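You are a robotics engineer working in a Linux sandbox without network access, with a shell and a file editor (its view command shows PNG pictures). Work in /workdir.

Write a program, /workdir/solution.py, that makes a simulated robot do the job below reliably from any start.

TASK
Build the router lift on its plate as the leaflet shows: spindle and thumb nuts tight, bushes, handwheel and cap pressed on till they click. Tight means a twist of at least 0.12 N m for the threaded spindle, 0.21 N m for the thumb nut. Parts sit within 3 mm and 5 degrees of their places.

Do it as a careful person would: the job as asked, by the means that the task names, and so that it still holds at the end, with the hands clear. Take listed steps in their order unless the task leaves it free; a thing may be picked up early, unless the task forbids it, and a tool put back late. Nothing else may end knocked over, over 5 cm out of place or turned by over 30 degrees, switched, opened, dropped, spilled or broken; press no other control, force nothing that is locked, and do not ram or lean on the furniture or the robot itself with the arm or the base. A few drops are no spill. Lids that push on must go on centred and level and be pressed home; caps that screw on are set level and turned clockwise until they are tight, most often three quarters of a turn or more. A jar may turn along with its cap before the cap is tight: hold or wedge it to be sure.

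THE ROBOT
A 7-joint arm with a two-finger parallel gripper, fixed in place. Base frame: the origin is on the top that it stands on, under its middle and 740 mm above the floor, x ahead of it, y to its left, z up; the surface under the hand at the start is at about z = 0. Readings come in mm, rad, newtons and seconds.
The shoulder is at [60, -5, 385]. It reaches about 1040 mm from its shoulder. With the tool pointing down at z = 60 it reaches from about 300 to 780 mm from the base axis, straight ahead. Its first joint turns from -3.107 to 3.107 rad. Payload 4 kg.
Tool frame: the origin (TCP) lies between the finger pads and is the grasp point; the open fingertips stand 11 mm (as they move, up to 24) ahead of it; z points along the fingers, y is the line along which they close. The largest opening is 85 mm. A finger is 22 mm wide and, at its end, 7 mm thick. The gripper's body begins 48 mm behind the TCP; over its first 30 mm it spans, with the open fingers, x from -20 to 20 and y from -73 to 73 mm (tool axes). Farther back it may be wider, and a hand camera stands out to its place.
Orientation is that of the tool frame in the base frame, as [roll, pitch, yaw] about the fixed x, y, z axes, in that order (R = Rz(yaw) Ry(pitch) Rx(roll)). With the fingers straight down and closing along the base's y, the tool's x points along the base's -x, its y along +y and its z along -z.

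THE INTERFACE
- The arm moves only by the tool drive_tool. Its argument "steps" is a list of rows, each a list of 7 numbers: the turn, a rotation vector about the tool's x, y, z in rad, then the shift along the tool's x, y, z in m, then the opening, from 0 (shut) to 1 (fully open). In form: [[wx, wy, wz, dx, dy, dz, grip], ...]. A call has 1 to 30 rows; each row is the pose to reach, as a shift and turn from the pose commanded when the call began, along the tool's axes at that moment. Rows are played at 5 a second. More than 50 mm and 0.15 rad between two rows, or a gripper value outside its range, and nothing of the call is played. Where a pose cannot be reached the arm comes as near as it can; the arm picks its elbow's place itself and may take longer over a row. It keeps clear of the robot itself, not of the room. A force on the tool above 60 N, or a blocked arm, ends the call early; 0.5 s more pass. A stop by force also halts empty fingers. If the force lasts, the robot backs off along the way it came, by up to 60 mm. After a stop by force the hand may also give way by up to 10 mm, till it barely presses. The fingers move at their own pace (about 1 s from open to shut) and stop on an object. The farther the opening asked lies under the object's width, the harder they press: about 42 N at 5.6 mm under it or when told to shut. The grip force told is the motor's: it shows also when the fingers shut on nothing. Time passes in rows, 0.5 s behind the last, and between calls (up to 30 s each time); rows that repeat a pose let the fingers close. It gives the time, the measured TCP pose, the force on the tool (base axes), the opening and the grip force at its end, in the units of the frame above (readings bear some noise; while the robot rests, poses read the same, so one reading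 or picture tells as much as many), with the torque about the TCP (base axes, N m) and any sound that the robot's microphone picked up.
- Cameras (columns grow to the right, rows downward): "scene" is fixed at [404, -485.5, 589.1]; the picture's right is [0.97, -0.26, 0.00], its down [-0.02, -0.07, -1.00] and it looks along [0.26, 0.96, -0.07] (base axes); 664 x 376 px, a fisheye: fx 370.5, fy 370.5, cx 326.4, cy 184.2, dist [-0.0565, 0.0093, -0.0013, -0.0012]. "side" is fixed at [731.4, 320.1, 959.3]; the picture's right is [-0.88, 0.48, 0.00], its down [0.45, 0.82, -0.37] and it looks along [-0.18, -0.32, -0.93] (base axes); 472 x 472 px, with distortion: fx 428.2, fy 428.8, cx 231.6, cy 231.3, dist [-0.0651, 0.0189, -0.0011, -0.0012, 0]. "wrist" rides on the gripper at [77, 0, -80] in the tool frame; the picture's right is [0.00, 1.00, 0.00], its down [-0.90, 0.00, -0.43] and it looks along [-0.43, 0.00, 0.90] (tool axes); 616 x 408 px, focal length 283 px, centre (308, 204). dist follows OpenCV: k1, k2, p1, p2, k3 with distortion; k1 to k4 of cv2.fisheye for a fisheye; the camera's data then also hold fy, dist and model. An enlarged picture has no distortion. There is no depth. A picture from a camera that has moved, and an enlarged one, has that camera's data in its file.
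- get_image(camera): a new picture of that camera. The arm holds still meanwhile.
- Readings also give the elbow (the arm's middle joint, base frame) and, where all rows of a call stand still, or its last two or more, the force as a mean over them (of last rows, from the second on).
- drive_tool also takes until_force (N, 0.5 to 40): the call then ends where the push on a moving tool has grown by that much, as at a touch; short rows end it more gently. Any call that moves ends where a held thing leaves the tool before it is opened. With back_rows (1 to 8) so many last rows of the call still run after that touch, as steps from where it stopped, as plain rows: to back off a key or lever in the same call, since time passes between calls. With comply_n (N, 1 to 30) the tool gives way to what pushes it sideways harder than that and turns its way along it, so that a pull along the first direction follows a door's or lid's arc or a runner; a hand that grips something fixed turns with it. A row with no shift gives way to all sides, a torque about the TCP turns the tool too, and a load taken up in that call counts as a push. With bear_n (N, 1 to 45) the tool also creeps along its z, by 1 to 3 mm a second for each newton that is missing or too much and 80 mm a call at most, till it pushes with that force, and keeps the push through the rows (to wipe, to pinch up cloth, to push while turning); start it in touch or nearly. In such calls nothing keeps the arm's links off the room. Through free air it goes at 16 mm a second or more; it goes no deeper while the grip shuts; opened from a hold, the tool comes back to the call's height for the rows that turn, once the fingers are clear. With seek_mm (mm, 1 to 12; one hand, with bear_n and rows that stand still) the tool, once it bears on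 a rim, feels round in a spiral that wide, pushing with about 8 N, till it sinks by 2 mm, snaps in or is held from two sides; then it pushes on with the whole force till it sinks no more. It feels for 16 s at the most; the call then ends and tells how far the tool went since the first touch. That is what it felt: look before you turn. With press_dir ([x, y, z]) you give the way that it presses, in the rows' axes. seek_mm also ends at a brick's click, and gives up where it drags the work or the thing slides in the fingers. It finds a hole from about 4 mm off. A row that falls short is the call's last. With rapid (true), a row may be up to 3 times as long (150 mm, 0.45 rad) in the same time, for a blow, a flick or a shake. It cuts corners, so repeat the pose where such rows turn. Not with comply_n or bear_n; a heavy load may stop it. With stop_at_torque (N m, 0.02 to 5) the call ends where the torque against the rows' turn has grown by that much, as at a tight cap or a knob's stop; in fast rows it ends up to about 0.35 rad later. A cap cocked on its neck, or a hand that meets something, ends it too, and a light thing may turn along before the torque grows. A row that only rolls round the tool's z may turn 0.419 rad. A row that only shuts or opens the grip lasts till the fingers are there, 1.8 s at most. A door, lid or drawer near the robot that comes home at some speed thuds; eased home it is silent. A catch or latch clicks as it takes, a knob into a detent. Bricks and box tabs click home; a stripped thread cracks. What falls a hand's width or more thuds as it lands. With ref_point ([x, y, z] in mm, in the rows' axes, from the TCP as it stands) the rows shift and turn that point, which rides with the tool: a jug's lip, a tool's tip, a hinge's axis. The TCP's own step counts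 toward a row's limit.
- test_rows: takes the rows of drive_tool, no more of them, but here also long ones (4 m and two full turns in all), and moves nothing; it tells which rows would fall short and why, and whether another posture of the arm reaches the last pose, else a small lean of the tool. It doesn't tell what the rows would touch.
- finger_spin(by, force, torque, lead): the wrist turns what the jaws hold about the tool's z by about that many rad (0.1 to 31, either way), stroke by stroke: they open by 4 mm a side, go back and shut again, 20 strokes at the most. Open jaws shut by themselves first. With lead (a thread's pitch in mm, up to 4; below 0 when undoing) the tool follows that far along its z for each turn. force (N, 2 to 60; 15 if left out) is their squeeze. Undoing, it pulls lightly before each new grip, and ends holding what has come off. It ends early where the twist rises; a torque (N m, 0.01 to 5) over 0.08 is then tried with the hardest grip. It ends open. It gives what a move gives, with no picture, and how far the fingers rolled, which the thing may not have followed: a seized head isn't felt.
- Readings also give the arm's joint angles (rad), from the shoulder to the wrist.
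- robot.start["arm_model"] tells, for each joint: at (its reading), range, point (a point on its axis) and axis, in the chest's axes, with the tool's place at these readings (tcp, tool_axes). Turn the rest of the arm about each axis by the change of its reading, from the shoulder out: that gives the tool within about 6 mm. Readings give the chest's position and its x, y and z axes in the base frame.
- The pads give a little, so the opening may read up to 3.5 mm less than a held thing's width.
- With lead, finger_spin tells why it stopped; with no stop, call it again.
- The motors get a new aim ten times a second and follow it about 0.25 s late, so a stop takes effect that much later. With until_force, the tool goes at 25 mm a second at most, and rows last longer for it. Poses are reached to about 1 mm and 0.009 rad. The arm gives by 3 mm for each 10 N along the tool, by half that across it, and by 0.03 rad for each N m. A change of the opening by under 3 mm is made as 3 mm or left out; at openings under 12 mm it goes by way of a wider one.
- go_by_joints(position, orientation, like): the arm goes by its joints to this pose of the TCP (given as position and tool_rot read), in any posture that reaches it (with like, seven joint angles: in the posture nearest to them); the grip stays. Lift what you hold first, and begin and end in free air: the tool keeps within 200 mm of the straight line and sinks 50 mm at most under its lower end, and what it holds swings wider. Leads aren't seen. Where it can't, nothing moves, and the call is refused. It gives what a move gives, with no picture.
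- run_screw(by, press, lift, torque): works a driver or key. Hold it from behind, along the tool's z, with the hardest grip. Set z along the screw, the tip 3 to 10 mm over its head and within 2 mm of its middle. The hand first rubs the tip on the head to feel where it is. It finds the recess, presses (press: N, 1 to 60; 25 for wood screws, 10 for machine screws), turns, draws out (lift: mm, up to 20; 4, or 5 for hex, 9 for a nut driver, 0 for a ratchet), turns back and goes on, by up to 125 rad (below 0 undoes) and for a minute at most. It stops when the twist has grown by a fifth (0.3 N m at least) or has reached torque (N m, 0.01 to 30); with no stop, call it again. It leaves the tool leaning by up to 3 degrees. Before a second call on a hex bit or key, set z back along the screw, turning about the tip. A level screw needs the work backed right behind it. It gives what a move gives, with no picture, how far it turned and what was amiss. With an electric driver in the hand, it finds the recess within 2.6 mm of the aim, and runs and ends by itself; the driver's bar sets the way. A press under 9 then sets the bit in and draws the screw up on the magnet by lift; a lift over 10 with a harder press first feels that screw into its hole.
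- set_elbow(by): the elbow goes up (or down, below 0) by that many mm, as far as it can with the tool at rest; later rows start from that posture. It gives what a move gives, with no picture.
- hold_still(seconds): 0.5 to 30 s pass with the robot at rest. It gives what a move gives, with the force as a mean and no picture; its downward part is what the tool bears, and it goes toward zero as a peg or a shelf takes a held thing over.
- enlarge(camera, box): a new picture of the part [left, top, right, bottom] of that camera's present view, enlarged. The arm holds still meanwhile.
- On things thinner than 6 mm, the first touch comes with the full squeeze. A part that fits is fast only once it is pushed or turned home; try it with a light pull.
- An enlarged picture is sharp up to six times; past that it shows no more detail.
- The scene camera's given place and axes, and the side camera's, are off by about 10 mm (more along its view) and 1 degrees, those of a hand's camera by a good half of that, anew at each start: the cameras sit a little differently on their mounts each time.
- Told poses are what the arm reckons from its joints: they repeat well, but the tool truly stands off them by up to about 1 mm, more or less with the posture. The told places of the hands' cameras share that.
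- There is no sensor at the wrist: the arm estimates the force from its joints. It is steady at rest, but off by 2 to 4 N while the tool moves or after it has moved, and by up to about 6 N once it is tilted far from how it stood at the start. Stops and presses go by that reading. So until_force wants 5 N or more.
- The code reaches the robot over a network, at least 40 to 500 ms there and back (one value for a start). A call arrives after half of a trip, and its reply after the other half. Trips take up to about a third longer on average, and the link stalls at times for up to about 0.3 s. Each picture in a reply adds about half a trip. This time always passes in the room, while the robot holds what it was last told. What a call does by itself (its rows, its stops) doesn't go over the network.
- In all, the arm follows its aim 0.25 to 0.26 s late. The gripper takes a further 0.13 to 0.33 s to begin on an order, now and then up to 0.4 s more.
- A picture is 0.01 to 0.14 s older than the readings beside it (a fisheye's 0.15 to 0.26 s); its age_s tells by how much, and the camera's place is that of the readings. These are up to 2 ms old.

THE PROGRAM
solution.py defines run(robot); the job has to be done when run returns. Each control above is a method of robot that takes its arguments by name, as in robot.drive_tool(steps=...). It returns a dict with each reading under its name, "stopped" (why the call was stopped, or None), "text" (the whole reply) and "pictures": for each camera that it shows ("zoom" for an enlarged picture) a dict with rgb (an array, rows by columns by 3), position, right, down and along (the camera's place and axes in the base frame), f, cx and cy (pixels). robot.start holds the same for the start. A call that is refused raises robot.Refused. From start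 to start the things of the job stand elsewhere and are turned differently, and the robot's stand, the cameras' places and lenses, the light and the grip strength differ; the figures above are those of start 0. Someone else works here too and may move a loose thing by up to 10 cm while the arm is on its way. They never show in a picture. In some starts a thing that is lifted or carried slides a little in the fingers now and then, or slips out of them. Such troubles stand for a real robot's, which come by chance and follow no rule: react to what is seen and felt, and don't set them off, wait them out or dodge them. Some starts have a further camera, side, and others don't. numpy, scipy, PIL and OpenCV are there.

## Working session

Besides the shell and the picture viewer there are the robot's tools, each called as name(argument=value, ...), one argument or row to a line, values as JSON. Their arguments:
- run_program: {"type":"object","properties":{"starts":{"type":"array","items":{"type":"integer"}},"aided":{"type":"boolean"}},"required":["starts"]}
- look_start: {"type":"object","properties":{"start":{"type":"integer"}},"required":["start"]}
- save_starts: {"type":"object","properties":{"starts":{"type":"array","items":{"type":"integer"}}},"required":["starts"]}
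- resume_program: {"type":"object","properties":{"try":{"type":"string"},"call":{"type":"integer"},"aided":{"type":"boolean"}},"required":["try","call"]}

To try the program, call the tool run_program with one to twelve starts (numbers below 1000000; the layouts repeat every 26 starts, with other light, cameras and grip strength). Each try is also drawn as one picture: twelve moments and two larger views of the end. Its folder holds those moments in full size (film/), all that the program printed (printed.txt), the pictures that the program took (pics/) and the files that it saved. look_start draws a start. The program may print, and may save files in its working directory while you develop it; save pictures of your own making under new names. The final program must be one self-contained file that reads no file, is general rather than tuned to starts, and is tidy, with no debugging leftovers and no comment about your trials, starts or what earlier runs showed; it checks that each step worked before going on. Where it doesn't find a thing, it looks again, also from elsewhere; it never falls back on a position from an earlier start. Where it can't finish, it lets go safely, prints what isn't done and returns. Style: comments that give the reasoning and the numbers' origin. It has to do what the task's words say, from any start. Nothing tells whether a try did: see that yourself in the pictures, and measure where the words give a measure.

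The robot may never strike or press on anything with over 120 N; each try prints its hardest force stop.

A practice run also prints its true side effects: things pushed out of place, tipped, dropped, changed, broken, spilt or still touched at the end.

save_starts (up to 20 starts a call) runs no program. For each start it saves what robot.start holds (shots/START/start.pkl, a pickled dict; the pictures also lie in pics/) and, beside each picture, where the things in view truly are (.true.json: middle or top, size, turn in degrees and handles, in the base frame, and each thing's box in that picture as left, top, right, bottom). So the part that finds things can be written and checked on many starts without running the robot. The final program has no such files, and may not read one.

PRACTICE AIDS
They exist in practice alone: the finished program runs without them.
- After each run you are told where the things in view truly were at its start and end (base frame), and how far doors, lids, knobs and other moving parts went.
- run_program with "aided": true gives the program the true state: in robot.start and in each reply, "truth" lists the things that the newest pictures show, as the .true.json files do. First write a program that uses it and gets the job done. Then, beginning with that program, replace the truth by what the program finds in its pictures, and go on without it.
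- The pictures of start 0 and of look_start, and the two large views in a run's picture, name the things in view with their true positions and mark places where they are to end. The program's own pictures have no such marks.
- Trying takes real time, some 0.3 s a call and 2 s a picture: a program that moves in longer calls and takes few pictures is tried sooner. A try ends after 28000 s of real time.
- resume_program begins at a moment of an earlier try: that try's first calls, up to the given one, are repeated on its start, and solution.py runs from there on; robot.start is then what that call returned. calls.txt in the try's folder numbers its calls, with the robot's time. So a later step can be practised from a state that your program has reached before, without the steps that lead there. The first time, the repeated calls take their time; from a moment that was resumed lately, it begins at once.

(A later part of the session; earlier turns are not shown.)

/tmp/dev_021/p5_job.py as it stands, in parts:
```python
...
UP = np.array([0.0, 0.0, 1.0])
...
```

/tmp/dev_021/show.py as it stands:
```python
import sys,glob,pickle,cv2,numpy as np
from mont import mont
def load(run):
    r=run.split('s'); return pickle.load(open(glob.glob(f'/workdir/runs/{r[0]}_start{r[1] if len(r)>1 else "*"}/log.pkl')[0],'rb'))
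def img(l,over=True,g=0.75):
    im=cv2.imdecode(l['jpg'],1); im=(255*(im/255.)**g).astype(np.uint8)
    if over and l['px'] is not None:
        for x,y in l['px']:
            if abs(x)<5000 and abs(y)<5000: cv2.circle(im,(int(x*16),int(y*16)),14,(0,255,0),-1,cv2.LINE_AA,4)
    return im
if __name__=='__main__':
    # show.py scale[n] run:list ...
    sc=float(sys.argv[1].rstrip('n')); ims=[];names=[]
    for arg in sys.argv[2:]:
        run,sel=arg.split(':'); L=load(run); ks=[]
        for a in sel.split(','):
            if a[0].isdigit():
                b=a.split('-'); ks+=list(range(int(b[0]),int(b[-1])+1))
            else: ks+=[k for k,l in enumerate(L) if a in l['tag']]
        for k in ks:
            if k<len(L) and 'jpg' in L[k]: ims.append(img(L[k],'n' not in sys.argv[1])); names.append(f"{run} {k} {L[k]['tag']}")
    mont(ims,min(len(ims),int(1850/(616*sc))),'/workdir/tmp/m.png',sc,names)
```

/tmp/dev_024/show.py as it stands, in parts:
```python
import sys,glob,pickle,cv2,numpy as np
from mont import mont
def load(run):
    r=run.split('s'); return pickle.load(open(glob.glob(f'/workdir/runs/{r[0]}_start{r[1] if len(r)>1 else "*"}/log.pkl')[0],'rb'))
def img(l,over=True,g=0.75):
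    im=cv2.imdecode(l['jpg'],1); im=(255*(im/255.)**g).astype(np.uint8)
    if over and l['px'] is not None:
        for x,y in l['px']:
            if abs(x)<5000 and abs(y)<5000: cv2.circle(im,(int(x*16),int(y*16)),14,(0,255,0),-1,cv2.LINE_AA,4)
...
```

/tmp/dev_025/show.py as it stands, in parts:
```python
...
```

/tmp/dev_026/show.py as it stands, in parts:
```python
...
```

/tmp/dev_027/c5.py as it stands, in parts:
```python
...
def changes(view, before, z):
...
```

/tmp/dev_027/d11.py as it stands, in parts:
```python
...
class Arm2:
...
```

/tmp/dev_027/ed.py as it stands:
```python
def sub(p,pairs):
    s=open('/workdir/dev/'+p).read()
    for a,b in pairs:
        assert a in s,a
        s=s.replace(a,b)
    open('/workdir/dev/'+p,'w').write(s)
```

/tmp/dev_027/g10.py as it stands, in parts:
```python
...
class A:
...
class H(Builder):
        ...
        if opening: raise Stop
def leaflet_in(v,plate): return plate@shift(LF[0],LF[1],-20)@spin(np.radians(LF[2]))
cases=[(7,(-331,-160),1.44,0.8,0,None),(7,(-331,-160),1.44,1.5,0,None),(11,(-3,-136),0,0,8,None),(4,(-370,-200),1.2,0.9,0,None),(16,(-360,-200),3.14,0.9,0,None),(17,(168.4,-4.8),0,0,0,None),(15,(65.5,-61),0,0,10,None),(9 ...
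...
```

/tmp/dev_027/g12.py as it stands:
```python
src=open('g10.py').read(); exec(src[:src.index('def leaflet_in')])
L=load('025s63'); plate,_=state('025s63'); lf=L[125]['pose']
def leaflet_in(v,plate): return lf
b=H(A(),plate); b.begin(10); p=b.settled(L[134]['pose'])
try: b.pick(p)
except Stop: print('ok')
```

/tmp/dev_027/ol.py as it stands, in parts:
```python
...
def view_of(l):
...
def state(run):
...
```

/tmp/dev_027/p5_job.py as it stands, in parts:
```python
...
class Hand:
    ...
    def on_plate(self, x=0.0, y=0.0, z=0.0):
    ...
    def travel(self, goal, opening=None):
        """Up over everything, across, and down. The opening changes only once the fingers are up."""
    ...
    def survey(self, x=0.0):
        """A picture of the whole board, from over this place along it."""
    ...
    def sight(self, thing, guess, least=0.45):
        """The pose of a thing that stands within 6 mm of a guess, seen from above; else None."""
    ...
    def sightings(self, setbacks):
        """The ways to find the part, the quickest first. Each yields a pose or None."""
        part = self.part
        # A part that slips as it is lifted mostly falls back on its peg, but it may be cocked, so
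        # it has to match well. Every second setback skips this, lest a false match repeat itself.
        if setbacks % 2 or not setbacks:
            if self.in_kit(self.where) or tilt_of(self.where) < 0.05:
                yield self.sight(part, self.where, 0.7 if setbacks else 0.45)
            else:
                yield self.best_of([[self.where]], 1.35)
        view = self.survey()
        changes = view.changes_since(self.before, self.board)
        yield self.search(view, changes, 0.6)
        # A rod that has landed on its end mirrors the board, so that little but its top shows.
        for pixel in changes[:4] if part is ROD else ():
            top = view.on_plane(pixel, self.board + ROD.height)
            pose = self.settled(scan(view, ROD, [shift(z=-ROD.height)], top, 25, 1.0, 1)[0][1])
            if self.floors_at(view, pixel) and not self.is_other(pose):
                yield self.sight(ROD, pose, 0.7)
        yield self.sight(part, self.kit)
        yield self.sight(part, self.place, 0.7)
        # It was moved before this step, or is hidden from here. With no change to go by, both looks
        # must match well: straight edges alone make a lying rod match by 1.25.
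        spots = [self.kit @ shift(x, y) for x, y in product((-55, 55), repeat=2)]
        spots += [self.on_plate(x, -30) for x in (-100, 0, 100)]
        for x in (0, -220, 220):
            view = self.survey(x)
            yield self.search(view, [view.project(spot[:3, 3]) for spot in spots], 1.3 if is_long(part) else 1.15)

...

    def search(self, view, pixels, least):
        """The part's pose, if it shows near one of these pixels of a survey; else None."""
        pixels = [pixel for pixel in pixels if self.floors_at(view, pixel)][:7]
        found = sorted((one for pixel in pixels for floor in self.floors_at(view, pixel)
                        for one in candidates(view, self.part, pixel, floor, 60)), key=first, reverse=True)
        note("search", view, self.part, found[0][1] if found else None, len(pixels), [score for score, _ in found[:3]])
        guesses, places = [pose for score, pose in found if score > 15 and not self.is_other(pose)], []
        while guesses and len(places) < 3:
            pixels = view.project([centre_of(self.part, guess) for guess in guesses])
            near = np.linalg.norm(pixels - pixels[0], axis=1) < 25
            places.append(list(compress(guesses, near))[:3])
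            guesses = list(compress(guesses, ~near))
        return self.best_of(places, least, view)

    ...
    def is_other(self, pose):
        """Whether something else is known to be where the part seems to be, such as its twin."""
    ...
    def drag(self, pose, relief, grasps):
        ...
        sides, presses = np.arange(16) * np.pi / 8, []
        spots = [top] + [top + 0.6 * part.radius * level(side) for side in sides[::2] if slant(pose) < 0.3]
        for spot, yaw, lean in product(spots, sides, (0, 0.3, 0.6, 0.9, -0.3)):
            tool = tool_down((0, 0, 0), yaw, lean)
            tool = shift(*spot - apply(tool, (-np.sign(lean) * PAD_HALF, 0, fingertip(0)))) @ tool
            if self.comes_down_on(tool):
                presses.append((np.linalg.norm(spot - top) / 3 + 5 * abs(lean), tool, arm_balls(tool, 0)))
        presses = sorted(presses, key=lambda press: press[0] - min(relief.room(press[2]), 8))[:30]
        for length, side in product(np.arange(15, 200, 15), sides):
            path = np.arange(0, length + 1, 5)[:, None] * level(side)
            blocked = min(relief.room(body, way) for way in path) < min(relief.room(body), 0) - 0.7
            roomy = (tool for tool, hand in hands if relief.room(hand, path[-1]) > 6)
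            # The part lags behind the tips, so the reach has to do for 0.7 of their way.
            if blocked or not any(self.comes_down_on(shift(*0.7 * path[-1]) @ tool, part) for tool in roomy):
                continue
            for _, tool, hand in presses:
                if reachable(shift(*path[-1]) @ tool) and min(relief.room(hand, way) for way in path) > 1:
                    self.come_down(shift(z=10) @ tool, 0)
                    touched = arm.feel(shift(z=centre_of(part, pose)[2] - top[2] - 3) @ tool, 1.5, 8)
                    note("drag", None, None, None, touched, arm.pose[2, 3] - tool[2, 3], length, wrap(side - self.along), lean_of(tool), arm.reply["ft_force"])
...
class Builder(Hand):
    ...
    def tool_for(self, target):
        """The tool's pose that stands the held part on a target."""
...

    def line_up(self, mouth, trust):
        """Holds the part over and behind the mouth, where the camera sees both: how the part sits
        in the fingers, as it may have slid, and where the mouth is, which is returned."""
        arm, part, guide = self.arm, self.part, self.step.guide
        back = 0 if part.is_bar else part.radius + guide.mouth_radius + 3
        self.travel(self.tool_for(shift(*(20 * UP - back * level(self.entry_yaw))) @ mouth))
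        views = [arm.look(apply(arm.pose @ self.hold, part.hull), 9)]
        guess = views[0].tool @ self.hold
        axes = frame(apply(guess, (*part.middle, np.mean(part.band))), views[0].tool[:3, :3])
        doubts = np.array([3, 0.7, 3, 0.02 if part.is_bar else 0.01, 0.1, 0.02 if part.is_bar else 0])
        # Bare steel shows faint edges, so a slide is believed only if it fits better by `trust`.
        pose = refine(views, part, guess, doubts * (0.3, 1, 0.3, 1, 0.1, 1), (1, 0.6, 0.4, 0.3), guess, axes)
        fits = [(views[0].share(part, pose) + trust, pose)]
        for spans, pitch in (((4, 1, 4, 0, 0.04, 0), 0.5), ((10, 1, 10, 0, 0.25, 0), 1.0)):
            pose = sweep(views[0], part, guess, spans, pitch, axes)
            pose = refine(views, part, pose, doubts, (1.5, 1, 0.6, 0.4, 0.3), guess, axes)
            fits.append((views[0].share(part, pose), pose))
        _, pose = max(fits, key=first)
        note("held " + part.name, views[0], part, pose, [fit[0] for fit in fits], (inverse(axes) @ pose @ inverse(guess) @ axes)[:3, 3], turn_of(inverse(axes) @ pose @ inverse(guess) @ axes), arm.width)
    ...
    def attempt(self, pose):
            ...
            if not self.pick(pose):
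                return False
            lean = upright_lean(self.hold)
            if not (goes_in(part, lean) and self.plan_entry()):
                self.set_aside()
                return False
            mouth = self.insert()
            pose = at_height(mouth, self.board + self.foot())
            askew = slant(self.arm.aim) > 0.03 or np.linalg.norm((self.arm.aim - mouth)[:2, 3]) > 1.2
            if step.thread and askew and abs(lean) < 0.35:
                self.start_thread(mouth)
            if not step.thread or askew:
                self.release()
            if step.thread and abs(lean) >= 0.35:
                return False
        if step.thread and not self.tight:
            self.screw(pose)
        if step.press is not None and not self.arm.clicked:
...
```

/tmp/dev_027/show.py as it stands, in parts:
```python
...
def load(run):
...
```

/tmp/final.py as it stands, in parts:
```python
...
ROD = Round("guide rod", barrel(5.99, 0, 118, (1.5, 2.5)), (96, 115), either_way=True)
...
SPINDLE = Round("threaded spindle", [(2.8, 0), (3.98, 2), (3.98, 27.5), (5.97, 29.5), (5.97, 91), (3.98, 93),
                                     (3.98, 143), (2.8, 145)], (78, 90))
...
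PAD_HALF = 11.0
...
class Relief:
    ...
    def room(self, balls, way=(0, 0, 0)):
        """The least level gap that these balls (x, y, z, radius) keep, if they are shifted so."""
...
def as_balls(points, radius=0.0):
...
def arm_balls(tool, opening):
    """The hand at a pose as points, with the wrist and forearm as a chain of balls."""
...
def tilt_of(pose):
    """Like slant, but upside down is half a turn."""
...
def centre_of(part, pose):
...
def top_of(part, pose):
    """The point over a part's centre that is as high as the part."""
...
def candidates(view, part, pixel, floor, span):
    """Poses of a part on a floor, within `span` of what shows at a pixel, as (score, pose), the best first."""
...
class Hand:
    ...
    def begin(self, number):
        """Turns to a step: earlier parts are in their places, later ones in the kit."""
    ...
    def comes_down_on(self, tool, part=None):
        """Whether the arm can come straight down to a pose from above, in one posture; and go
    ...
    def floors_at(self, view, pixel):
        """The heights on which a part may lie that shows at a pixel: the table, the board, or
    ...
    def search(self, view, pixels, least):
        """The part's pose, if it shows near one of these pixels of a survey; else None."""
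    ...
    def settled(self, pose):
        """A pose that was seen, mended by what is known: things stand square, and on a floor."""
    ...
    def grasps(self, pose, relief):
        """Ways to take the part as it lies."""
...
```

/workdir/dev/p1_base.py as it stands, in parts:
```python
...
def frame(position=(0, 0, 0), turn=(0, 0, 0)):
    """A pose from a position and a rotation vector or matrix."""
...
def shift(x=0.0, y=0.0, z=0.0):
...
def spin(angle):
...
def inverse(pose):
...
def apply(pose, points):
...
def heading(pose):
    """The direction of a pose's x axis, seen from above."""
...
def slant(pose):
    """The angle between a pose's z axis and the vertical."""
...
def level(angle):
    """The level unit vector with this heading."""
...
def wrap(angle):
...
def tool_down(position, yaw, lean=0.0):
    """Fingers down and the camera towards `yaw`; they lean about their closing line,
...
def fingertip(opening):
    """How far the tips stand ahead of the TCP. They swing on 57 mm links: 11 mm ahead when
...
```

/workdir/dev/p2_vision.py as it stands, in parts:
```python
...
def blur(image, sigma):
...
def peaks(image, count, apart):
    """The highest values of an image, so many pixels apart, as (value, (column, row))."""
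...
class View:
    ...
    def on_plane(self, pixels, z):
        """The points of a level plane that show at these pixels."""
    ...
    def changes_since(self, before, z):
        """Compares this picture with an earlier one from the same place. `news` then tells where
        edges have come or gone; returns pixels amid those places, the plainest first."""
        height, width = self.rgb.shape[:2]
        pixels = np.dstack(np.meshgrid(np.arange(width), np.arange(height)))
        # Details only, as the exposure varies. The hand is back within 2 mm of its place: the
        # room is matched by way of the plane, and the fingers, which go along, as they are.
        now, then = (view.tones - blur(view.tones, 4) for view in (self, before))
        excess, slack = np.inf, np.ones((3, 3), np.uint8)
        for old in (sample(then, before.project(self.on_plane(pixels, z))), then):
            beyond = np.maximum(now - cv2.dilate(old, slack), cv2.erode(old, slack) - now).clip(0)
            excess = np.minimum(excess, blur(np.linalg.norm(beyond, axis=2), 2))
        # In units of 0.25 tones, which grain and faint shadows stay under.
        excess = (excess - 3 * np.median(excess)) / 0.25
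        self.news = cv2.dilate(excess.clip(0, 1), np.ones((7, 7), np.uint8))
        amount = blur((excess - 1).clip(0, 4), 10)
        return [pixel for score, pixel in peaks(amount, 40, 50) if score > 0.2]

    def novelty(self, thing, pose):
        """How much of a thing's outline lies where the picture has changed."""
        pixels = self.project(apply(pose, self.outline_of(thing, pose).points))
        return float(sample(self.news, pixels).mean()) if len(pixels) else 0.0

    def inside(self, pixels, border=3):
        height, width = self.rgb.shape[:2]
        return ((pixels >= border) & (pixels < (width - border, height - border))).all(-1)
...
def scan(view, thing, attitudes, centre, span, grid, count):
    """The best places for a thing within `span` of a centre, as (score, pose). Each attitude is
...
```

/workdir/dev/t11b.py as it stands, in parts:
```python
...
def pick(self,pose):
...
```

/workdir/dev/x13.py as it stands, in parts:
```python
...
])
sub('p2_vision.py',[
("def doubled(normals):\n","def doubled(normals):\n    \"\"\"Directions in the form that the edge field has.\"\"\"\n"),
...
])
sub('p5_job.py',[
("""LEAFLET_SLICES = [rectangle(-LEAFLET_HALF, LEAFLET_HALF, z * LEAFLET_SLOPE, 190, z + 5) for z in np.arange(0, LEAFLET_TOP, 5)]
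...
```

```bash
cd /workdir/dev; sed -n 321,336p /workdir/runs/027_start110/calls.txt | cut -c1-330; grep -A3 "heard: pop" /workdir/runs/027_start110/log.txt | cut -c1-600; python3 show.py 0.8 027s110:135,137,138,141
```

```text
321 645.1 s drive_tool
322 646.6 s drive_tool
323 648.2 s drive_tool
324 654.0 s drive_tool
325 654.1 s enlarge
326 655.2 s enlarge
327 656.9 s drive_tool
328 659.5 s drive_tool
329 661.1 s drive_tool
330 664.9 s drive_tool
331 667.3 s drive_tool
332 668.3 s drive_tool
333 669.7 s drive_tool
334 672.5 s drive_tool
335 672.6 s enlarge
336 675.9 s drive_tool
   <330 drive_tool> heard: pop [0.227, 0.737, 0.293, 1.714, -0.25, 0.752, -0.527] [536.5, 12.3, 151.4]
   <331 drive_tool> out of reach, approached as far as the arm can: row 1 (row 1: the arm can't take that pose from this posture; short by 0.0 mm and 0.087 rad) [0.248, 0.747, 0.318, 1.703, -0.216, 0.782, -0.539] [531.4, 3.7, 150.6]
TROUBLE the arm stopped: out of reach
[141] c335 sight threaded spindle 0.324 [3.323 0.171 0.167]
```

View /workdir/tmp/m.png

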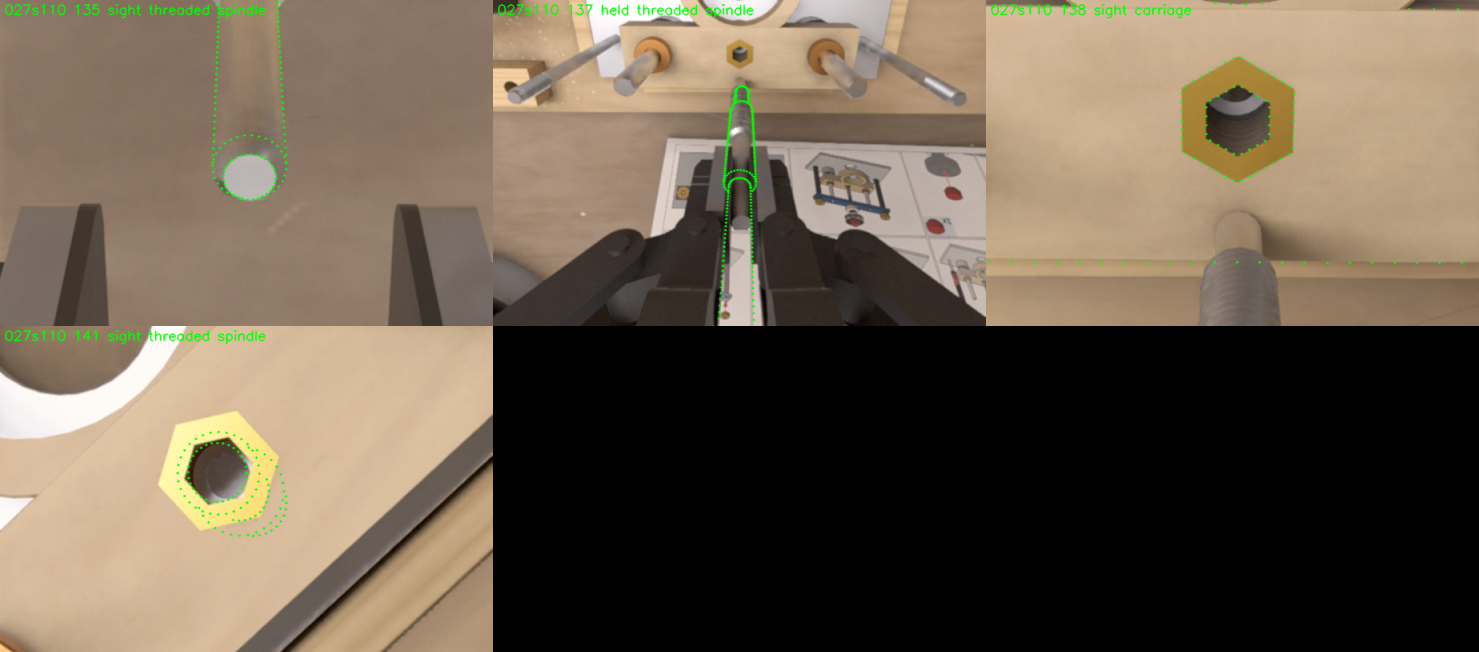

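```bash
cd /workdir/dev; python3 - <<'E'
import glob,re,collections
d=collections.defaultdict(list)
for f in sorted(glob.glob('/workdir/runs/02[3-7]_start*/log.txt')):
    g=None
    for l in open(f):
        m=re.search(r'gripped ([\d.]+)',l)
        if m: g=float(m[1])
        m=re.search(r'held ([a-z ]+) \[.*\] ([\d.]+)$',l)
        if m and g: d[m[1]].append((round(float(m[2])-g,1),float(m[2]),f.split('/')[3]))
for k,v in d.items():
    v.sort(); print(k,len(v),v[:3],v[-1][:2], 'min width',min(x[1] for x in v))
E
cat > g14.py <<'E'
src=open('g10.py').read(); exec(src[:src.index('def leaflet_in')])
for r,k,i in (('027s114',8,123),):
    L=load(r); plate,_=state(r); lf=[l for l in L if l['tag']=='leaflet'][-1]['pose']
    print('leaflet',apply(inverse(plate),lf[:3,3]).round(),np.degrees(wrap(heading(lf)-heading(plate))))
    def leaflet_in(v,plate): return lf
    b=H(A(),plate); b.begin(k); p=b.settled(L[i]['pose']); print(apply(inverse(plate)@p,[(0,0,0),(0,0,145)]).round(1))
    try: b.pick(p)
    except Stop: print('ok')
    except Trouble as e: print(e)
E
python3 g14.py; python3 show.py 0.8 027s114:119,122,123 027s110:142 027s104:181,182
```

```text
thrust bearing 46 [(0.0, 25.1, '024_start30'), (0.0, 25.1, '025_start53'), (0.0, 25.1, '026_start79')] (0.0, 26.0) min width 25.1
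guide rod 89 [(0.0, 11.5, '024_start26'), (0.0, 11.5, '024_start34'), (0.0, 11.5, '024_start36')] (0.0, 12.2) min width 11.5
rubber buffer 88 [(-1.3, 38.7, '025_start57'), (-1.1, 38.9, '024_start34'), (-0.8, 38.4, '027_start110')] (0.0, 40.1) min width 38.4
carriage 44 [(-1.1, 46.5, '027_start114'), (0.0, 47.1, '024_start26'), (0.0, 47.1, '024_start34')] (0.4, 47.6) min width 46.5
bush 93 [(-1.6, 23.2, '026_start88'), (-0.7, 23.2, '024_start26'), (-0.7, 23.2, '024_start26')] (0.0, 25.0) min width 17.7
threaded spindle 43 [(-3.6, 8.0, '027_start110'), (-0.4, 11.2, '026_start80'), (-0.4, 11.2, '027_start109')] (0.0, 11.7) min width 8.0
pillar tube 77 [(-1.3, 16.7, '027_start106'), (-0.7, 16.6, '025_start57'), (-0.5, 16.3, '027_start109')] (0.0, 18.1) min width 16.3
bridge 36 [(0.0, 31.8, '025_start64'), (0.0, 31.8, '026_start87'), (0.0, 31.9, '024_start32')] (0.0, 32.3) min width 31.8
brass collar 36 [(-1.6, 22.4, '026_start88'), (0.0, 23.2, '026_start81'), (0.0, 23.7, '024_start29')] (0.0, 24.1) min width 22.4
pillar washer 72 [(-0.4, 20.0, '026_start86'), (-0.4, 21.2, '027_start115'), (-0.4, 21.6, '027_start106')] (0.0, 22.1) min width 20.0
scale ring 36 [(-0.3, 38.7, '025_start57'), (0.0, 38.7, '025_start56'), (0.0, 38.7, '025_start61')] (0.0, 40.0) min width 38.7
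thumb nut 72 [(-0.5, 28.8, '024_start29'), (-0.4, 29.2, '026_start78'), (0.0, 27.6, '027_start108')] (0.0, 30.1) min width 27.6
handwheel 36 [(-0.5, 55.2, '027_start105'), (0.0, 54.8, '026_start89'), (0.0, 55.0, '025_start57')] (0.0, 56.1) min width 54.8
hub cap 58 [(-0.3, 25.6, '025_start57'), (-0.3, 25.7, '024_start27'), (0.0, 25.5, '027_start106')] (0.0, 26.1) min width 25.5
leaflet [-90. 105. -20.] 1.7188858772197928
[[114.6  93.3 -13.1]
 [-29.8  80.1 -10.1]]
    grasps [76.0, 0.0, -5.88]
the hand can't get at it
```

View /workdir/tmp/m.png

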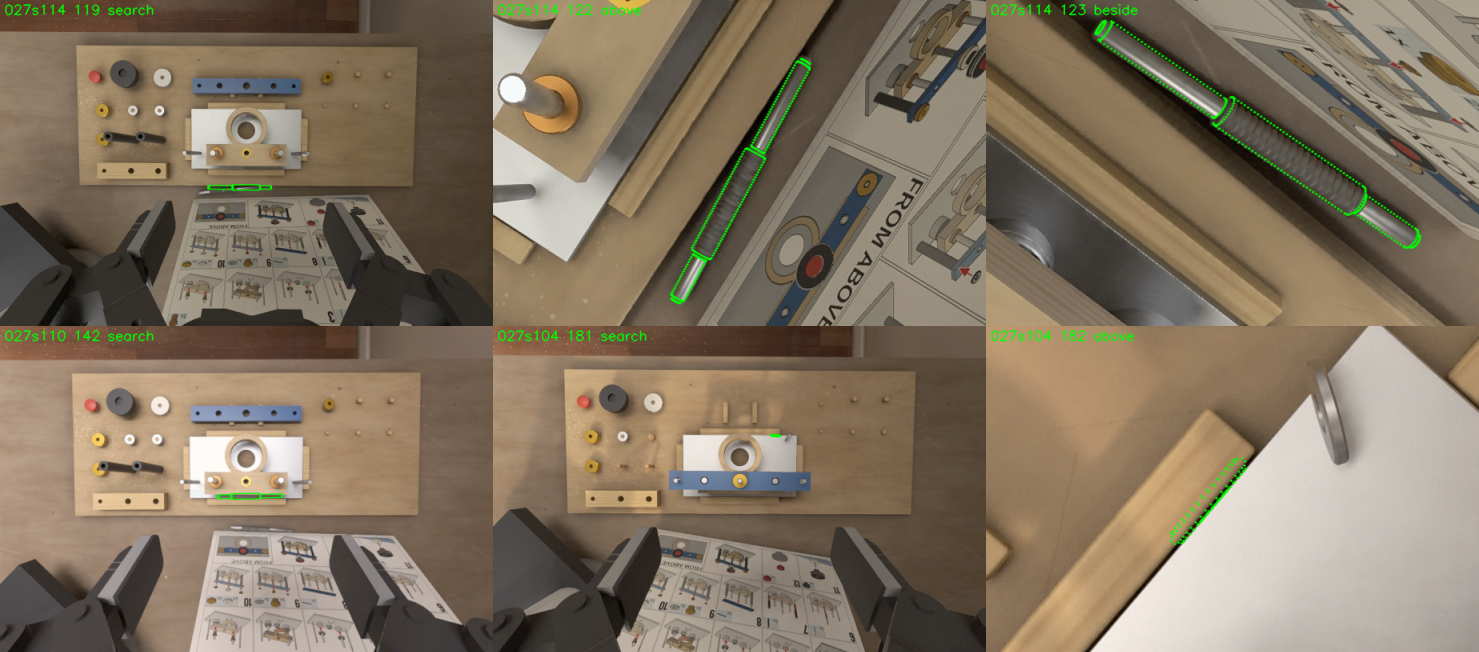

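```bash
cd /workdir/dev; cat > d15.py <<'E'
src=open('d11.py').read(); exec(src[:src.index("def rep")])
def rep(r,k,i0,i1,span):
    global LFP
    L=load(r); plate,_=state(r); LFP=L[i0]['pose']; b=H(Arm2(),plate); b.sv=view_of(L[i0]); b.begin(k); v=view_of(L[i1])
    px=v.changes_since(b.before,b.board)
    print(r,b.part.name,'leaflet',apply(inverse(plate),LFP[:3,3]).round(),np.degrees(wrap(heading(LFP)-heading(plate))).round(1))
    for p in px:
        fl=b.floors_at(v,p)
        c=sorted([x for f in fl[:2] for x in candidates(v,b.part,p,f,span)],key=first,reverse=True)
        print(' spot',apply(inverse(plate),v.on_plane(p,b.board)).round(),len(fl),[(round(s),apply(inverse(plate),centre_of(b.part,q)).round().tolist(),round(float(tilt_of(q)),1)) for s,q in c[:2]])
    return v
v1=rep('027s104',13,174,181,15); v2=rep('027s110',8,131,142,60)
cv2.imwrite('/workdir/tmp/m.png',np.vstack([(v.rgb*(0.25+0.75*v.news[...,None])).astype(np.uint8)[80:560] for v in (v1,v2)]))
E
python3 d15.py
```

```text
027s104 pillar washer leaflet [ -0. 146. -20.] -9.4
 spot [197. -97.   0.] 1 [(14, [192.0, -95.0, 10.0], 1.0), (13, [194.0, -95.0, 4.0], 0.3)]
 spot [-105.  -94.    0.] 7 [(15, [-82.0, -94.0, 31.0], 1.3), (15, [-87.0, -98.0, 11.0], 1.3)]
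027s110 threaded spindle leaflet [-146.  120.  -20.] -1.4
 spot [ 21. 102.   0.] 1 [(77, [26.0, 33.0, -13.0], 1.6), (73, [-1.0, 35.0, 3.0], 1.3)]
 spot [-64. 107.   0.] 1 [(57, [-33.0, 36.0, 20.0], 1.0), (55, [-33.0, 110.0, -13.0], 1.6)]
 spot [332.  41.   0.] 1 [(21, [286.0, 36.0, 64.0], 0.5), (20, [285.0, 37.0, 64.0], 2.6)]
 spot [74. -3.  0.] 7 [(80, [23.0, 31.0, 6.0], 1.6), (78, [19.0, 30.0, 26.0], 1.6)]
 spot [-78.  -5.   0.] 7 [(74, [-17.0, 28.0, 42.0], 1.3), (72, [-17.0, 28.0, 42.0], 1.8)]
 spot [ 4. -3.  0.] 7 [(86, [-10.0, 30.0, 22.0], 1.8), (84, [-6.0, 30.0, 22.0], 1.3)]
 spot [42. 30.  0.] 7 [(85, [-9.0, 31.0, 26.0], 1.6), (84, [-12.0, 32.0, 6.0], 1.6)]
 spot [135.  -1.   0.] 7 [(49, [53.0, 26.0, 59.0], 1.0), (46, [59.0, 27.0, 39.0], 1.0)]
 spot [-298.  393.    0.] 0 []
 spot [ -4. -96.   0.] 7 [(26, [-1.0, 13.0, 84.0], 0.5), (23, [-1.0, 13.0, 84.0], 2.6)]
 spot [ 35. -73.   0.] 7 [(52, [26.0, 22.0, 59.0], 1.0), (50, [26.0, 22.0, 59.0], 2.1)]
 spot [-16.  37.   0.] 7 [(81, [-9.0, 32.0, 6.0], 1.6), (78, [-8.0, 30.0, 26.0], 1.6)]
 spot [377.  44.   0.] 1 [(16, [286.0, 37.0, 64.0], 2.6), (10, [285.0, 38.0, 64.0], 0.5)]
```

View /workdir/tmp/m.png

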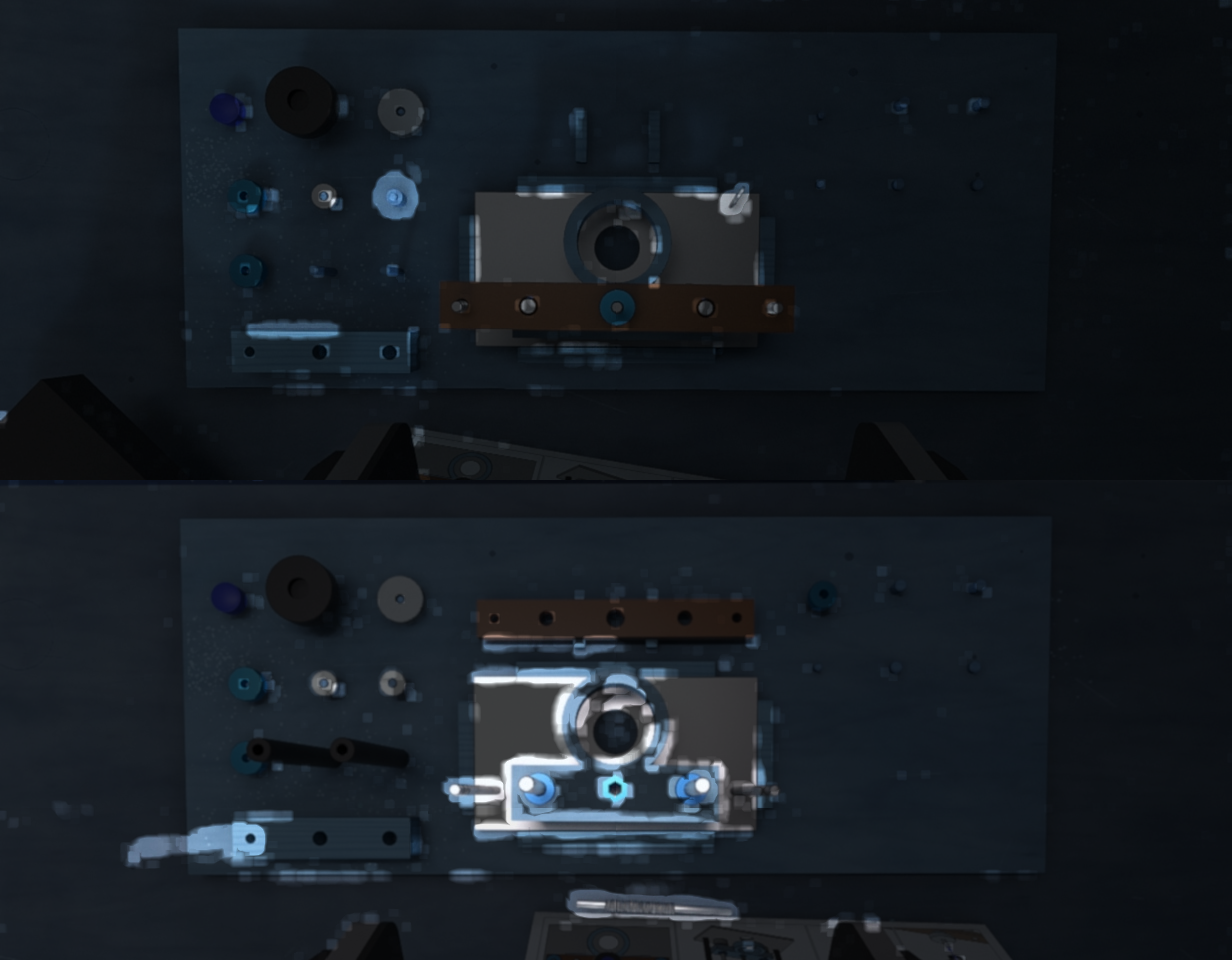

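```bash
cd /workdir/dev; cat > x14.py <<'E'
from ed import sub
sub('p2_vision.py',[
("""        amount = blur((excess - 1).clip(0, 4), 10)
        return [pixel for score, pixel in peaks(amount, 40, 50) if score > 0.2]
""","""        amount = blur((excess - 1).clip(0, 4), 10)
        self.patches = cv2.connectedComponents(np.uint8(amount > 0.1))[1]
        return [pixel for score, pixel in peaks(amount, 40, 50) if score > 0.2]

    def patch(self, pixel):
        \"\"\"The same picture, with no other change than the patch in which such a pixel lies.\"\"\"
        view = copy(self)
        view.news = self.news * (self.patches == self.patches[pixel[::-1]])
        return view
"""),
])
sub('p5_job.py',[
("""        changes = view.changes_since(self.before, self.board)
        yield self.search(view, changes, 0.6)
        # A rod that has landed on its end mirrors the board, so that little but its top shows.
        for pixel in changes[:4] if part is ROD else ():
            top = view.on_plane(pixel, self.board + ROD.height)
            pose = self.settled(scan(view, ROD, [shift(z=-ROD.height)], top, 25, 1.0, 1)[0][1])
            if self.floors_at(view, pixel) and not self.is_other(pose):
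                yield self.sight(ROD, pose, 0.7)
""","""        changes = [pixel for pixel in view.changes_since(self.before, self.board) if self.floors_at(view, pixel)]
        yield self.search(view, changes, 0.6)
        # Stronger edges nearby may have outdone the part's, so the plainest changes get a look each.
        for pixel in changes[:4]:
            yield self.search(view.patch(pixel), [pixel], 0.6, 1)
            if part is ROD:      # on its end it mirrors the board, and little but its top shows
                top = view.on_plane(pixel, self.board + ROD.height)
                pose = self.settled(scan(view, ROD, [shift(z=-ROD.height)], top, 25, 1.0, 1)[0][1])
                yield None if self.is_other(pose) else self.sight(ROD, pose, 0.7)
"""),
("""    def search(self, view, pixels, least):
        \"\"\"The part's pose, if it shows near one of these pixels of a survey; else None.\"\"\"
""","""    def search(self, view, pixels, least, count=3):
        \"\"\"The part's pose, if it is at one of the `count` likeliest places near these pixels of
        a survey; else None.\"\"\"
"""),
("if score > 15 and not self.is_other(pose)], []","if score > 10 and not self.is_other(pose)], []"),
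("len(places) < 3:","len(places) < count:"),
("""        for length, side in product(np.arange(15, 200, 15), sides):
""","""        # The directions lie so close that one leads out of the gap between board and leaflet.
        for length, side in product(np.arange(15, 200, 15), np.arange(64) * np.pi / 32):
"""),
("""        self.travel(self.tool_for(shift(*(20 * UP - back * level(self.entry_yaw))) @ mouth))
""","""        self.travel(self.tool_for(shift(*(20 * UP - back * level(self.entry_yaw))) @ mouth))
        if self.on_shank():
            # Its thread, which ends at 93 mm, has left the pads; the carriage has stopped it at 20 mm lower.
            tips = apply(inverse(self.hold), (0, 0, fingertip(arm.width)))[2]
            self.hold = self.hold @ shift(z=min(tips - 96, 0))
"""),
("""    def line_up(self, mouth, trust):
""","""    def on_shank(self):
        \"\"\"Whether the spindle has slid so far that the fingers have its 8 mm shank, not its 12 mm thread.\"\"\"
        return self.part is SPINDLE and self.arm.width < 9.5

    def line_up(self, mouth, trust):
"""),
("""            askew = slant(self.arm.aim) > 0.03 or np.linalg.norm((self.arm.aim - mouth)[:2, 3]) > 1.2
""","""            askew = slant(self.arm.aim) > 0.03 or np.linalg.norm((self.arm.aim - mouth)[:2, 3]) > 1.2 or self.on_shank()
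"""),
])
E
python3 x14.py; cat > d16.py <<'E'
src=open('d11.py').read(); exec(src[:src.index("def rep")])
class H2(H):
    def best_of(self,places,least,survey=None):
        print('   places',[(apply(inverse(self.plate),centre_of(self.part,g[0])).round().tolist(),round(float(tilt_of(g[0])),1),round(survey.novelty(self.part,g[0]),2)) for g in places])
def rep(r,k,i0,i1):
    global LFP
    L=load(r); plate,_=state(r); LFP=L[i0]['pose']; b=H2(Arm2(),plate); b.sv=view_of(L[i0]); b.begin(k); v=view_of(L[i1])
    px=[p for p in v.changes_since(b.before,b.board) if b.floors_at(v,p)]
    print(r); b.search(v,px,0.6)
    for p in px[:4]: b.search(v.patch(p),[p],0.6,1)
rep('027s104',13,174,181); rep('027s110',8,131,142); rep('026s83',2,32,39)
E
python3 d16.py; cat > g14.py <<'E'
src=open('g10.py').read(); exec(src[:src.index('def leaflet_in')])
for r,k,i in (('027s114',8,123),('027s110',8,None)):
    L=load(r); plate,_=state(r); lf=[l for l in L if l['tag']=='leaflet'][-1]['pose']
    def leaflet_in(v,plate): return lf
    b=H(A(),plate); b.begin(k); p=b.settled(L[i]['pose']) if i else b.on_plate(38,107,-14)@spin(np.pi-0.03)@frame(turn=(0,np.pi/2,0)); print(apply(inverse(plate)@p,[(0,0,0),(0,0,145)]).round(1))
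    for _ in range(3):
        t=time.time()
        try: b.pick(p); p=b.where; print('    ->',apply(inverse(b.plate),centre_of(b.part,p)).round(0),round(time.time()-t,1),'s')
        except Stop: print('ok'); break
        except Trouble as e: print(e,round(time.time()-t,1)); break
E
python3 g14.py
```

```text
027s104
   places [([-79.0, -99.0, 11.0], 1.3, 0.84), ([194.0, -95.0, 4.0], 0.3, 1.0)]
   places [([194.0, -95.0, 4.0], 0.3, 1.0)]
   places [([-96.0, -99.0, 11.0], 1.3, 0.76)]
027s110
   places [([-10.0, 30.0, 22.0], 1.8, 0.99), ([23.0, 31.0, 6.0], 1.6, 1.0), ([-38.0, 32.0, 6.0], 1.6, 0.86)]
   places [([-34.0, 110.0, -13.0], 1.6, 1.0)]
   places [([-33.0, 110.0, -13.0], 1.6, 1.0)]
   places [([286.0, 36.0, 64.0], 0.5, 0.97)]
   places [([23.0, 31.0, 6.0], 1.6, 0.87)]
026s83
   places [([244.0, 38.0, 53.0], 0.5, 1.0), ([221.0, 44.0, 58.0], 0.3, 0.75), ([289.0, 55.0, 6.0], 1.6, 0.49)]
   places [([244.0, 37.0, 53.0], 0.5, 1.0)]
   places [([161.0, 27.0, 58.0], 0.3, 1.0)]
   places [([244.0, 38.0, 53.0], 0.5, 1.0)]
[[114.6  93.3 -13.1]
 [-29.8  80.1 -10.1]]
    grasps [76.0, 0.0, -5.88]
    come down [39. 87. 31.] yaw -180.0 lean 0.3 open 0
    drag [1.0, -9.35, 75.0, 0.2, 0.3, 0.0]
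    -> [116. 101. -12.] 0.8 s
    grasps [76.0, 4.0, 6.62]
    plan [5.62, 14.0, -3.05, 0.16, 12.42]
    come down [148. 104.  41.] yaw -175.0 lean 0.16 open 25.939999999999998
ok
[[  38.   107.   -14. ]
 [-106.9  111.3  -14. ]]
    grasps [76.0, 0.0, -10.38]
the hand can't get at it 1.3
```

```bash
cd /workdir/dev; cat t12.py; echo ----; tail -20 t10.py; cat > g15.py <<'E'
src=open('g10.py').read(); exec(src[:src.index('def leaflet_in')])
r,k='027s110',8
L=load(r); plate,_=state(r); lf=[l for l in L if l['tag']=='leaflet'][-1]['pose']
def leaflet_in(v,plate): return lf
b=H(A(),plate); b.begin(k); pose=b.on_plate(38,107,-14)@spin(np.pi-0.03)@frame(turn=(0,np.pi/2,0)); self=b
relief=b.relief(pose[:3,3]); grasps=list(b.grasps(pose,relief)); part=b.part; top=top_of(part,pose)
body = as_balls(apply(pose, part.hull) + 2 * UP)
hands = [(one.tool, arm_balls(one.tool, one.opening)[::2]) for one in grasps[::2]]
sides, presses = np.arange(16) * np.pi / 8, []
for spot, yaw, lean in product([top], sides, (0, 0.3, 0.6, 0.9, -0.3)):
    tool = tool_down((0, 0, 0), yaw, lean)
    tool = shift(*spot - apply(tool, (-np.sign(lean) * PAD_HALF, 0, fingertip(0)))) @ tool
    if self.comes_down_on(tool): presses.append((round(relief.room(arm_balls(tool, 0)),1),round(np.degrees(wrap(yaw-b.along))),lean))
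print(sorted(presses)[::-1][:8]); print(relief.room(body))
for length in (15,60,120,150,195):
  for a in (-0.2,-0.1,0):
    path = np.arange(0, length + 1, 5)[:, None] * level(b.along+a)
    print(length,a,round(min(relief.room(body, way) for way in path),1),round(max(relief.room(hand, path[-1]) for tool,hand in hands),1))
E
python3 g15.py
```

```text
def plain(pose):
    wrist = apply(pose, (0, 0, -WRIST)); length = stretch(pose)
    inner = np.arccos((length ** 2 + UPPER_ARM ** 2 - FOREARM ** 2) / (2 * length * UPPER_ARM))
    bend = np.arccos((length ** 2 - UPPER_ARM ** 2 - FOREARM ** 2) / (2 * UPPER_ARM * FOREARM))
    j1, j2 = outward(wrist), np.arccos((wrist - SHOULDER)[2] / length) - inner
    rest = inverse(spin(j1) @ frame(turn=(0, j2 + bend, 0))) @ pose @ spin(np.pi)
    a, j6, c = Rotation.from_matrix(rest[:3, :3]).as_euler("ZYZ")
    if abs(a) > np.pi/2: a, j6, c = wrap(a+np.pi), -j6, wrap(c+np.pi)
    return np.array([j1, j2, 0, bend, -a, j6, -c])
def run(robot):
    arm=Arm(robot)
    def st(tag):
        r=arm.reply; w=apply(arm.pose,(0,0,-WRIST)); e=np.array(r['elbow'])
        print(tag,'t',r['time_s'],'j',np.round(arm.joints,2),'plain',plain(arm.pose).round(2),'elbow',e.round(0),'off',round(float(np.cross(level(outward(w)),e-SHOULDER)[2])),r['stopped'])
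    def gj(G): arm.call("go_by_joints", position=G[:3, 3].tolist(), like=plain(G).tolist(),orientation=Rotation.from_matrix(G[:3, :3]).as_euler("xyz").tolist())
    arm.move(at_height(arm.pose,430)); st('up')
    for by in (200,200,20,5): arm.call('set_elbow',by=by); st(f'elbow {by}')
    P=tool_down((480,0,400),0,0); gj(P); st('P')
    for yaw,lean in ((2.3,0),(-2.3,0),(2.3,0.6),(-2.3,0.6),(1.5,-0.6),(3.1,0.9)):
        G=tool_down((480,0,400),yaw,lean)
        try:
            gj(G); st(f'joints {yaw} {lean}')
            arm.move(at_height(G,230)); st('  down'); arm.move(G); st('  up'); gj(P)
        except Trouble as e: st(f'joints {yaw} {lean} {e}'[:200]); gj(P)
        try:
            arm.move(tool_down((480,0,400),yaw/2,lean/2),G); st(f'  rows {yaw} {lean}')
            for _ in range(2): arm.call('set_elbow',by=200); st('   elbow')
        except Trouble as e: st(f'rows {yaw} {lean} {e}'[:200])
        gj(P)
    for G in (tool_down((380,-100,200),2.4,0.95),tool_down((300,0,100),3.0,0.9)):
        s=inverse(arm.aim)@G; t=time.time()
        r=robot.test_rows(steps=[[*turn_of(s).tolist(),*(s[:3,3]/1000).tolist(),1.0]]); print({k:v for k,v in r.items() if k!='pictures'},plain(G))
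----
            note('after',after,None,None,k,None); LOG[-1].update(k=int(k),truth=T,K=K)
            old=getattr(b,'T',None) or robot.start['truth']
            mine=[t for t in T if t['name'].endswith(b.part.name) or b.part.name in t['name']]
            pos=lambda t: np.array(t['centre'],float)
            known=getattr(b,'known',[])
            homes=[apply(b.on_plate(*s.kit),(*s.part.middle,s.part.height/2)) for j,s in enumerate(STEPS) if s.part is b.part and j!=k and j>=K]+[apply(b.on_plate(s.x,0,s.seat),(0,0,s.part.height/2)) for j,s in enumerate(STEPS[:K]) if s.part is b.part]+known
            mine=[t for t in mine if all(np.linalg.norm(pos(t)-h)>6 for h in homes)]
            say('truth',mine)
            if mine:
                c=pos(mine[0]); b.known=known+[c]; r=np.hypot(b.part.radius,b.part.height/2)
                note('zoom',arm.look(c[None],r+30),None,None,k,c)
                try:
                    if 200<np.linalg.norm(c[:2])<850 and c[2]>-50:
                        b.go_above(c); note('near',arm.look(c[None],r+12),None,None,k,c)
                        away = c - b.on_plate(0, 60)[:3, 3]
                        b.go_beside(c, max(outward(c) + np.array([-1.4, 1.4]), key=lambda yaw: level(yaw) @ away)); note('aside',arm.look(c[None],r+15),None,None,k,c)
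                except Trouble as e: say('TROUBLE',e)
        print('DONE')
    except Trouble as e: print('FAILED',e)
    finally: dump()
[(2.9, 157, 0.3), (2.9, -23, -0.3), (2.1, -45, 0), (2.1, -135, 0), (2.1, -158, -0.3), (1.1, -68, 0), (-2.4, 180, 0), (-2.4, 0, 0)]
2.875
15 -0.2 2.9 -10.4
15 -0.1 2.9 -12.1
15 0 2.1 -13.9
60 -0.2 2.9 -2.4
60 -0.1 2.9 -7.6
60 0 0.6 -12.9
120 -0.2 1.1 -12.1
120 -0.1 2.9 -1.9
120 0 -1.9 10.9
150 -0.2 -5.1 -18.1
150 -0.1 2.9 -4.1
150 0 -1.9 11.6
195 -0.2 -13.9 -26.9
195 -0.1 2.9 -8.6
195 0 -1.9 11.6
```

```bash
cd /workdir/dev; sed -i 's|np.arange(64) \* np.pi / 32|np.arange(128) * np.pi / 64|' p5_job.py; python3 g14.py; python3 g10.py > /tmp/g10_after3.txt; diff <(sed 's/ [0-9.]* s$//' /tmp/g10_after2.txt) <(sed 's/ [0-9.]* s$//' /tmp/g10_after3.txt) | grep "drag\|TROU"; grep -o "[0-9.]* s$" /tmp/g10_after3.txt | sort -n | tail -2; grep -l resum t*.py; ls /workdir/runs | tail -30 | tr '\n' ' '; grep -n "STATE" /workdir/runs/027_start110/log.txt | cut -c1-100
```

```text
[[114.6  93.3 -13.1]
 [-29.8  80.1 -10.1]]
    grasps [76.0, 0.0, -5.88]
    come down [39. 87. 31.] yaw -180.0 lean 0.3 open 0
    drag [1.0, -9.35, 75.0, 0.2, 0.3, 0.0]
    -> [116. 101. -12.] 1.1 s
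    grasps [76.0, 4.0, 6.62]
    plan [5.62, 14.0, -3.05, 0.16, 12.42]
    come down [148. 104.  41.] yaw -175.0 lean 0.16 open 25.939999999999998
ok
[[  38.   107.   -14. ]
 [-106.9  111.3  -14. ]]
    grasps [76.0, 0.0, -10.38]
the hand can't get at it 2.3
<     drag [1.0, -11.97, 45.0, 0.0, 0.0, 0.0]
>     drag [1.0, -11.97, 45.0, -0.05, 0.0, 0.0]
<     drag [1.0, -11.0, 165.0, 0.0, -0.3, 0.0]
>     drag [1.0, -11.0, 135.0, 0.05, 0.6, 0.0]
<     drag [1.0, -4.5, 15.0, -1.18, 0.9, 0.0]
>     drag [1.0, -4.5, 15.0, -1.23, 0.9, 0.0]
2.7 s
5.3 s
025_start58 025_start60 025_start61 025_start62 025_start63 025_start64 026_start78 026_start79 026_start80 026_start81 026_start82 026_start83 026_start84 026_start86 026_start87 026_start88 026_start89 026_start90 027_start104 027_start105 027_start106 027_start107 027_start108 027_start109 027_start110 027_start112 027_start113 027_start114 027_start115 027_start116 11:STATE ([[-0.707583, -0.706631, 0.0, 540.989646], [0.706631, -0.707583, 0.0, 17.24514], [0.0, 0.0,
```

```bash
cd /workdir/dev; cat > x15.py <<'E'
from ed import sub
sub('p5_job.py',[
("for one in grasps[::2]]","for one in grasps[1::2]]"),
("""        # The directions lie so close that one leads out of the gap between board and leaflet.
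        for length, side in product(np.arange(15, 200, 15), np.arange(128) * np.pi / 64):
""","""        # Ample room for the fingers is sought first, then any. The directions lie so close that
        # one leads out of the gap between board and leaflet.
        for need, length, side in product((9, 2), np.arange(15, 200, 15), np.arange(64) * np.pi / 32):
"""),
("relief.room(hand, path[-1]) > 6)","relief.room(hand, path[-1]) > need)"),
])
E
python3 x15.py; python3 g14.py; python3 g12.py; python3 g10.py > /tmp/g10_after3.txt; diff <(sed 's/ [0-9.]* s$//' /tmp/g10_after2.txt) <(sed 's/ [0-9.]* s$//' /tmp/g10_after3.txt) | grep "drag\|TROU"; grep -o "[0-9.]* s$" /tmp/g10_after3.txt | sort -n | tail -2; for s in 104 110 114; do grep  "STATE" /workdir/runs/027_start$s/log.txt | wc -c; done; cat t5.py | head -20
```

```text
[[114.6  93.3 -13.1]
 [-29.8  80.1 -10.1]]
    grasps [76.0, 0.0, -5.88]
    come down [42. 87. 29.] yaw 0.0 lean 0.0 open 0
    drag [1.0, -9.35, 150.0, 0.1, 0.0, 0.0]
    -> [192. 101. -12.] 1.3 s
    grasps [76.0, 11.0, 9.88]
    plan [5.62, 7.0, -3.05, 0.0, 11.13]
    come down [181. 100.  39.] yaw -175.0 lean 0.0 open 18.939999999999998
ok
[[  38.   107.   -14. ]
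 [-106.9  111.3  -14. ]]
    grasps [76.0, 0.0, -10.38]
    come down [-34. 109.  26.] yaw -135.0 lean 0.0 open 0
    drag [1.0, -8.94, 15.0, -2.36, 0.0, 0.0]
    -> [-45.  99. -14.] 1.2 s
    grasps [76.0, 5.0, 2.12]
    plan [1.88, 7.0, 3.11, 0.0, 11.16]
    come down [-16.  98.  37.] yaw 178.0 lean 0.0 open 18.939999999999998
ok
    grasps [152.0, 4.0, 2.88]
    plan [1.12, 14.0, -2.19, 0.0, 25.43]
    come down [130.  68.  76.] yaw -125.0 lean 0.0 open 31.92
ok
<     drag [1.0, -11.97, 45.0, 0.0, 0.0, 0.0]
>     drag [1.0, -11.97, 60.0, 0.0, 0.0, 0.0]
<     drag [1.0, -11.0, 165.0, 0.0, -0.3, 0.0]
>     drag [1.0, -11.0, 15.0, 0.59, 0.3, 0.0]
<     drag [1.0, -4.5, 15.0, -1.18, 0.9, 0.0]
>     drag [1.0, -4.5, 15.0, -0.88, 0.9, 0.0]
2.8 s
4.8 s
304
302
302

S1=([[-0.705706, -0.708504, -0.000877, 540.971675], [0.708505, -0.705706, -0.000417, 17.452338], [-0.000323, -0.000915, 1.0, 19.159759], [0.0, 0.0, 0.0, 1.0]], [[-0.004803, -0.904104, -0.427286, 78.58826], [0.999986, -0.005215, -0.000206, -1.083436], [-0.002042, -0.427281, 0.904116, -81.187398], [0.0, 0.0, 0.0, 1.0]])
def run(robot):
  robot=Counter(robot)
  try:
    arm,b=setup(robot,S1)
    def done(part,x,z):
        b.look_down(b.on_plate(x,0,z)[:3,3]); p=b.sight(part,b.on_plate(x,0,z),3,(2,2,3))[0]; print('CALL',robot.n); return p
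    b.pick(CARRIAGE,b.on_plate(-265,35,0),0.15); b.fit(b.on_plate(),128,38,b.front); b.release(90); c=done(CARRIAGE,0,38)
    for x,tx in ((-60,-250),(60,-320)):
        top=done(ROD,x,10)
        b.pick(BUSH,b.on_plate(tx,-180,0)); b.fit(top,128,40,b.front+np.sign(x)*np.pi/4)
        note('before press',arm.look())
        for f in (15,25,35):
            t=b.sink(b.foot()-40+f*0.6,1.0,f-8); note('press',None,None,t,b.foot(),arm.reply['ft_force'])
            if 'click' in arm.reply['text']: break
        note('after press',arm.look())
        b.release(80); done(BUSH,x,40)
  finally: dump()
```

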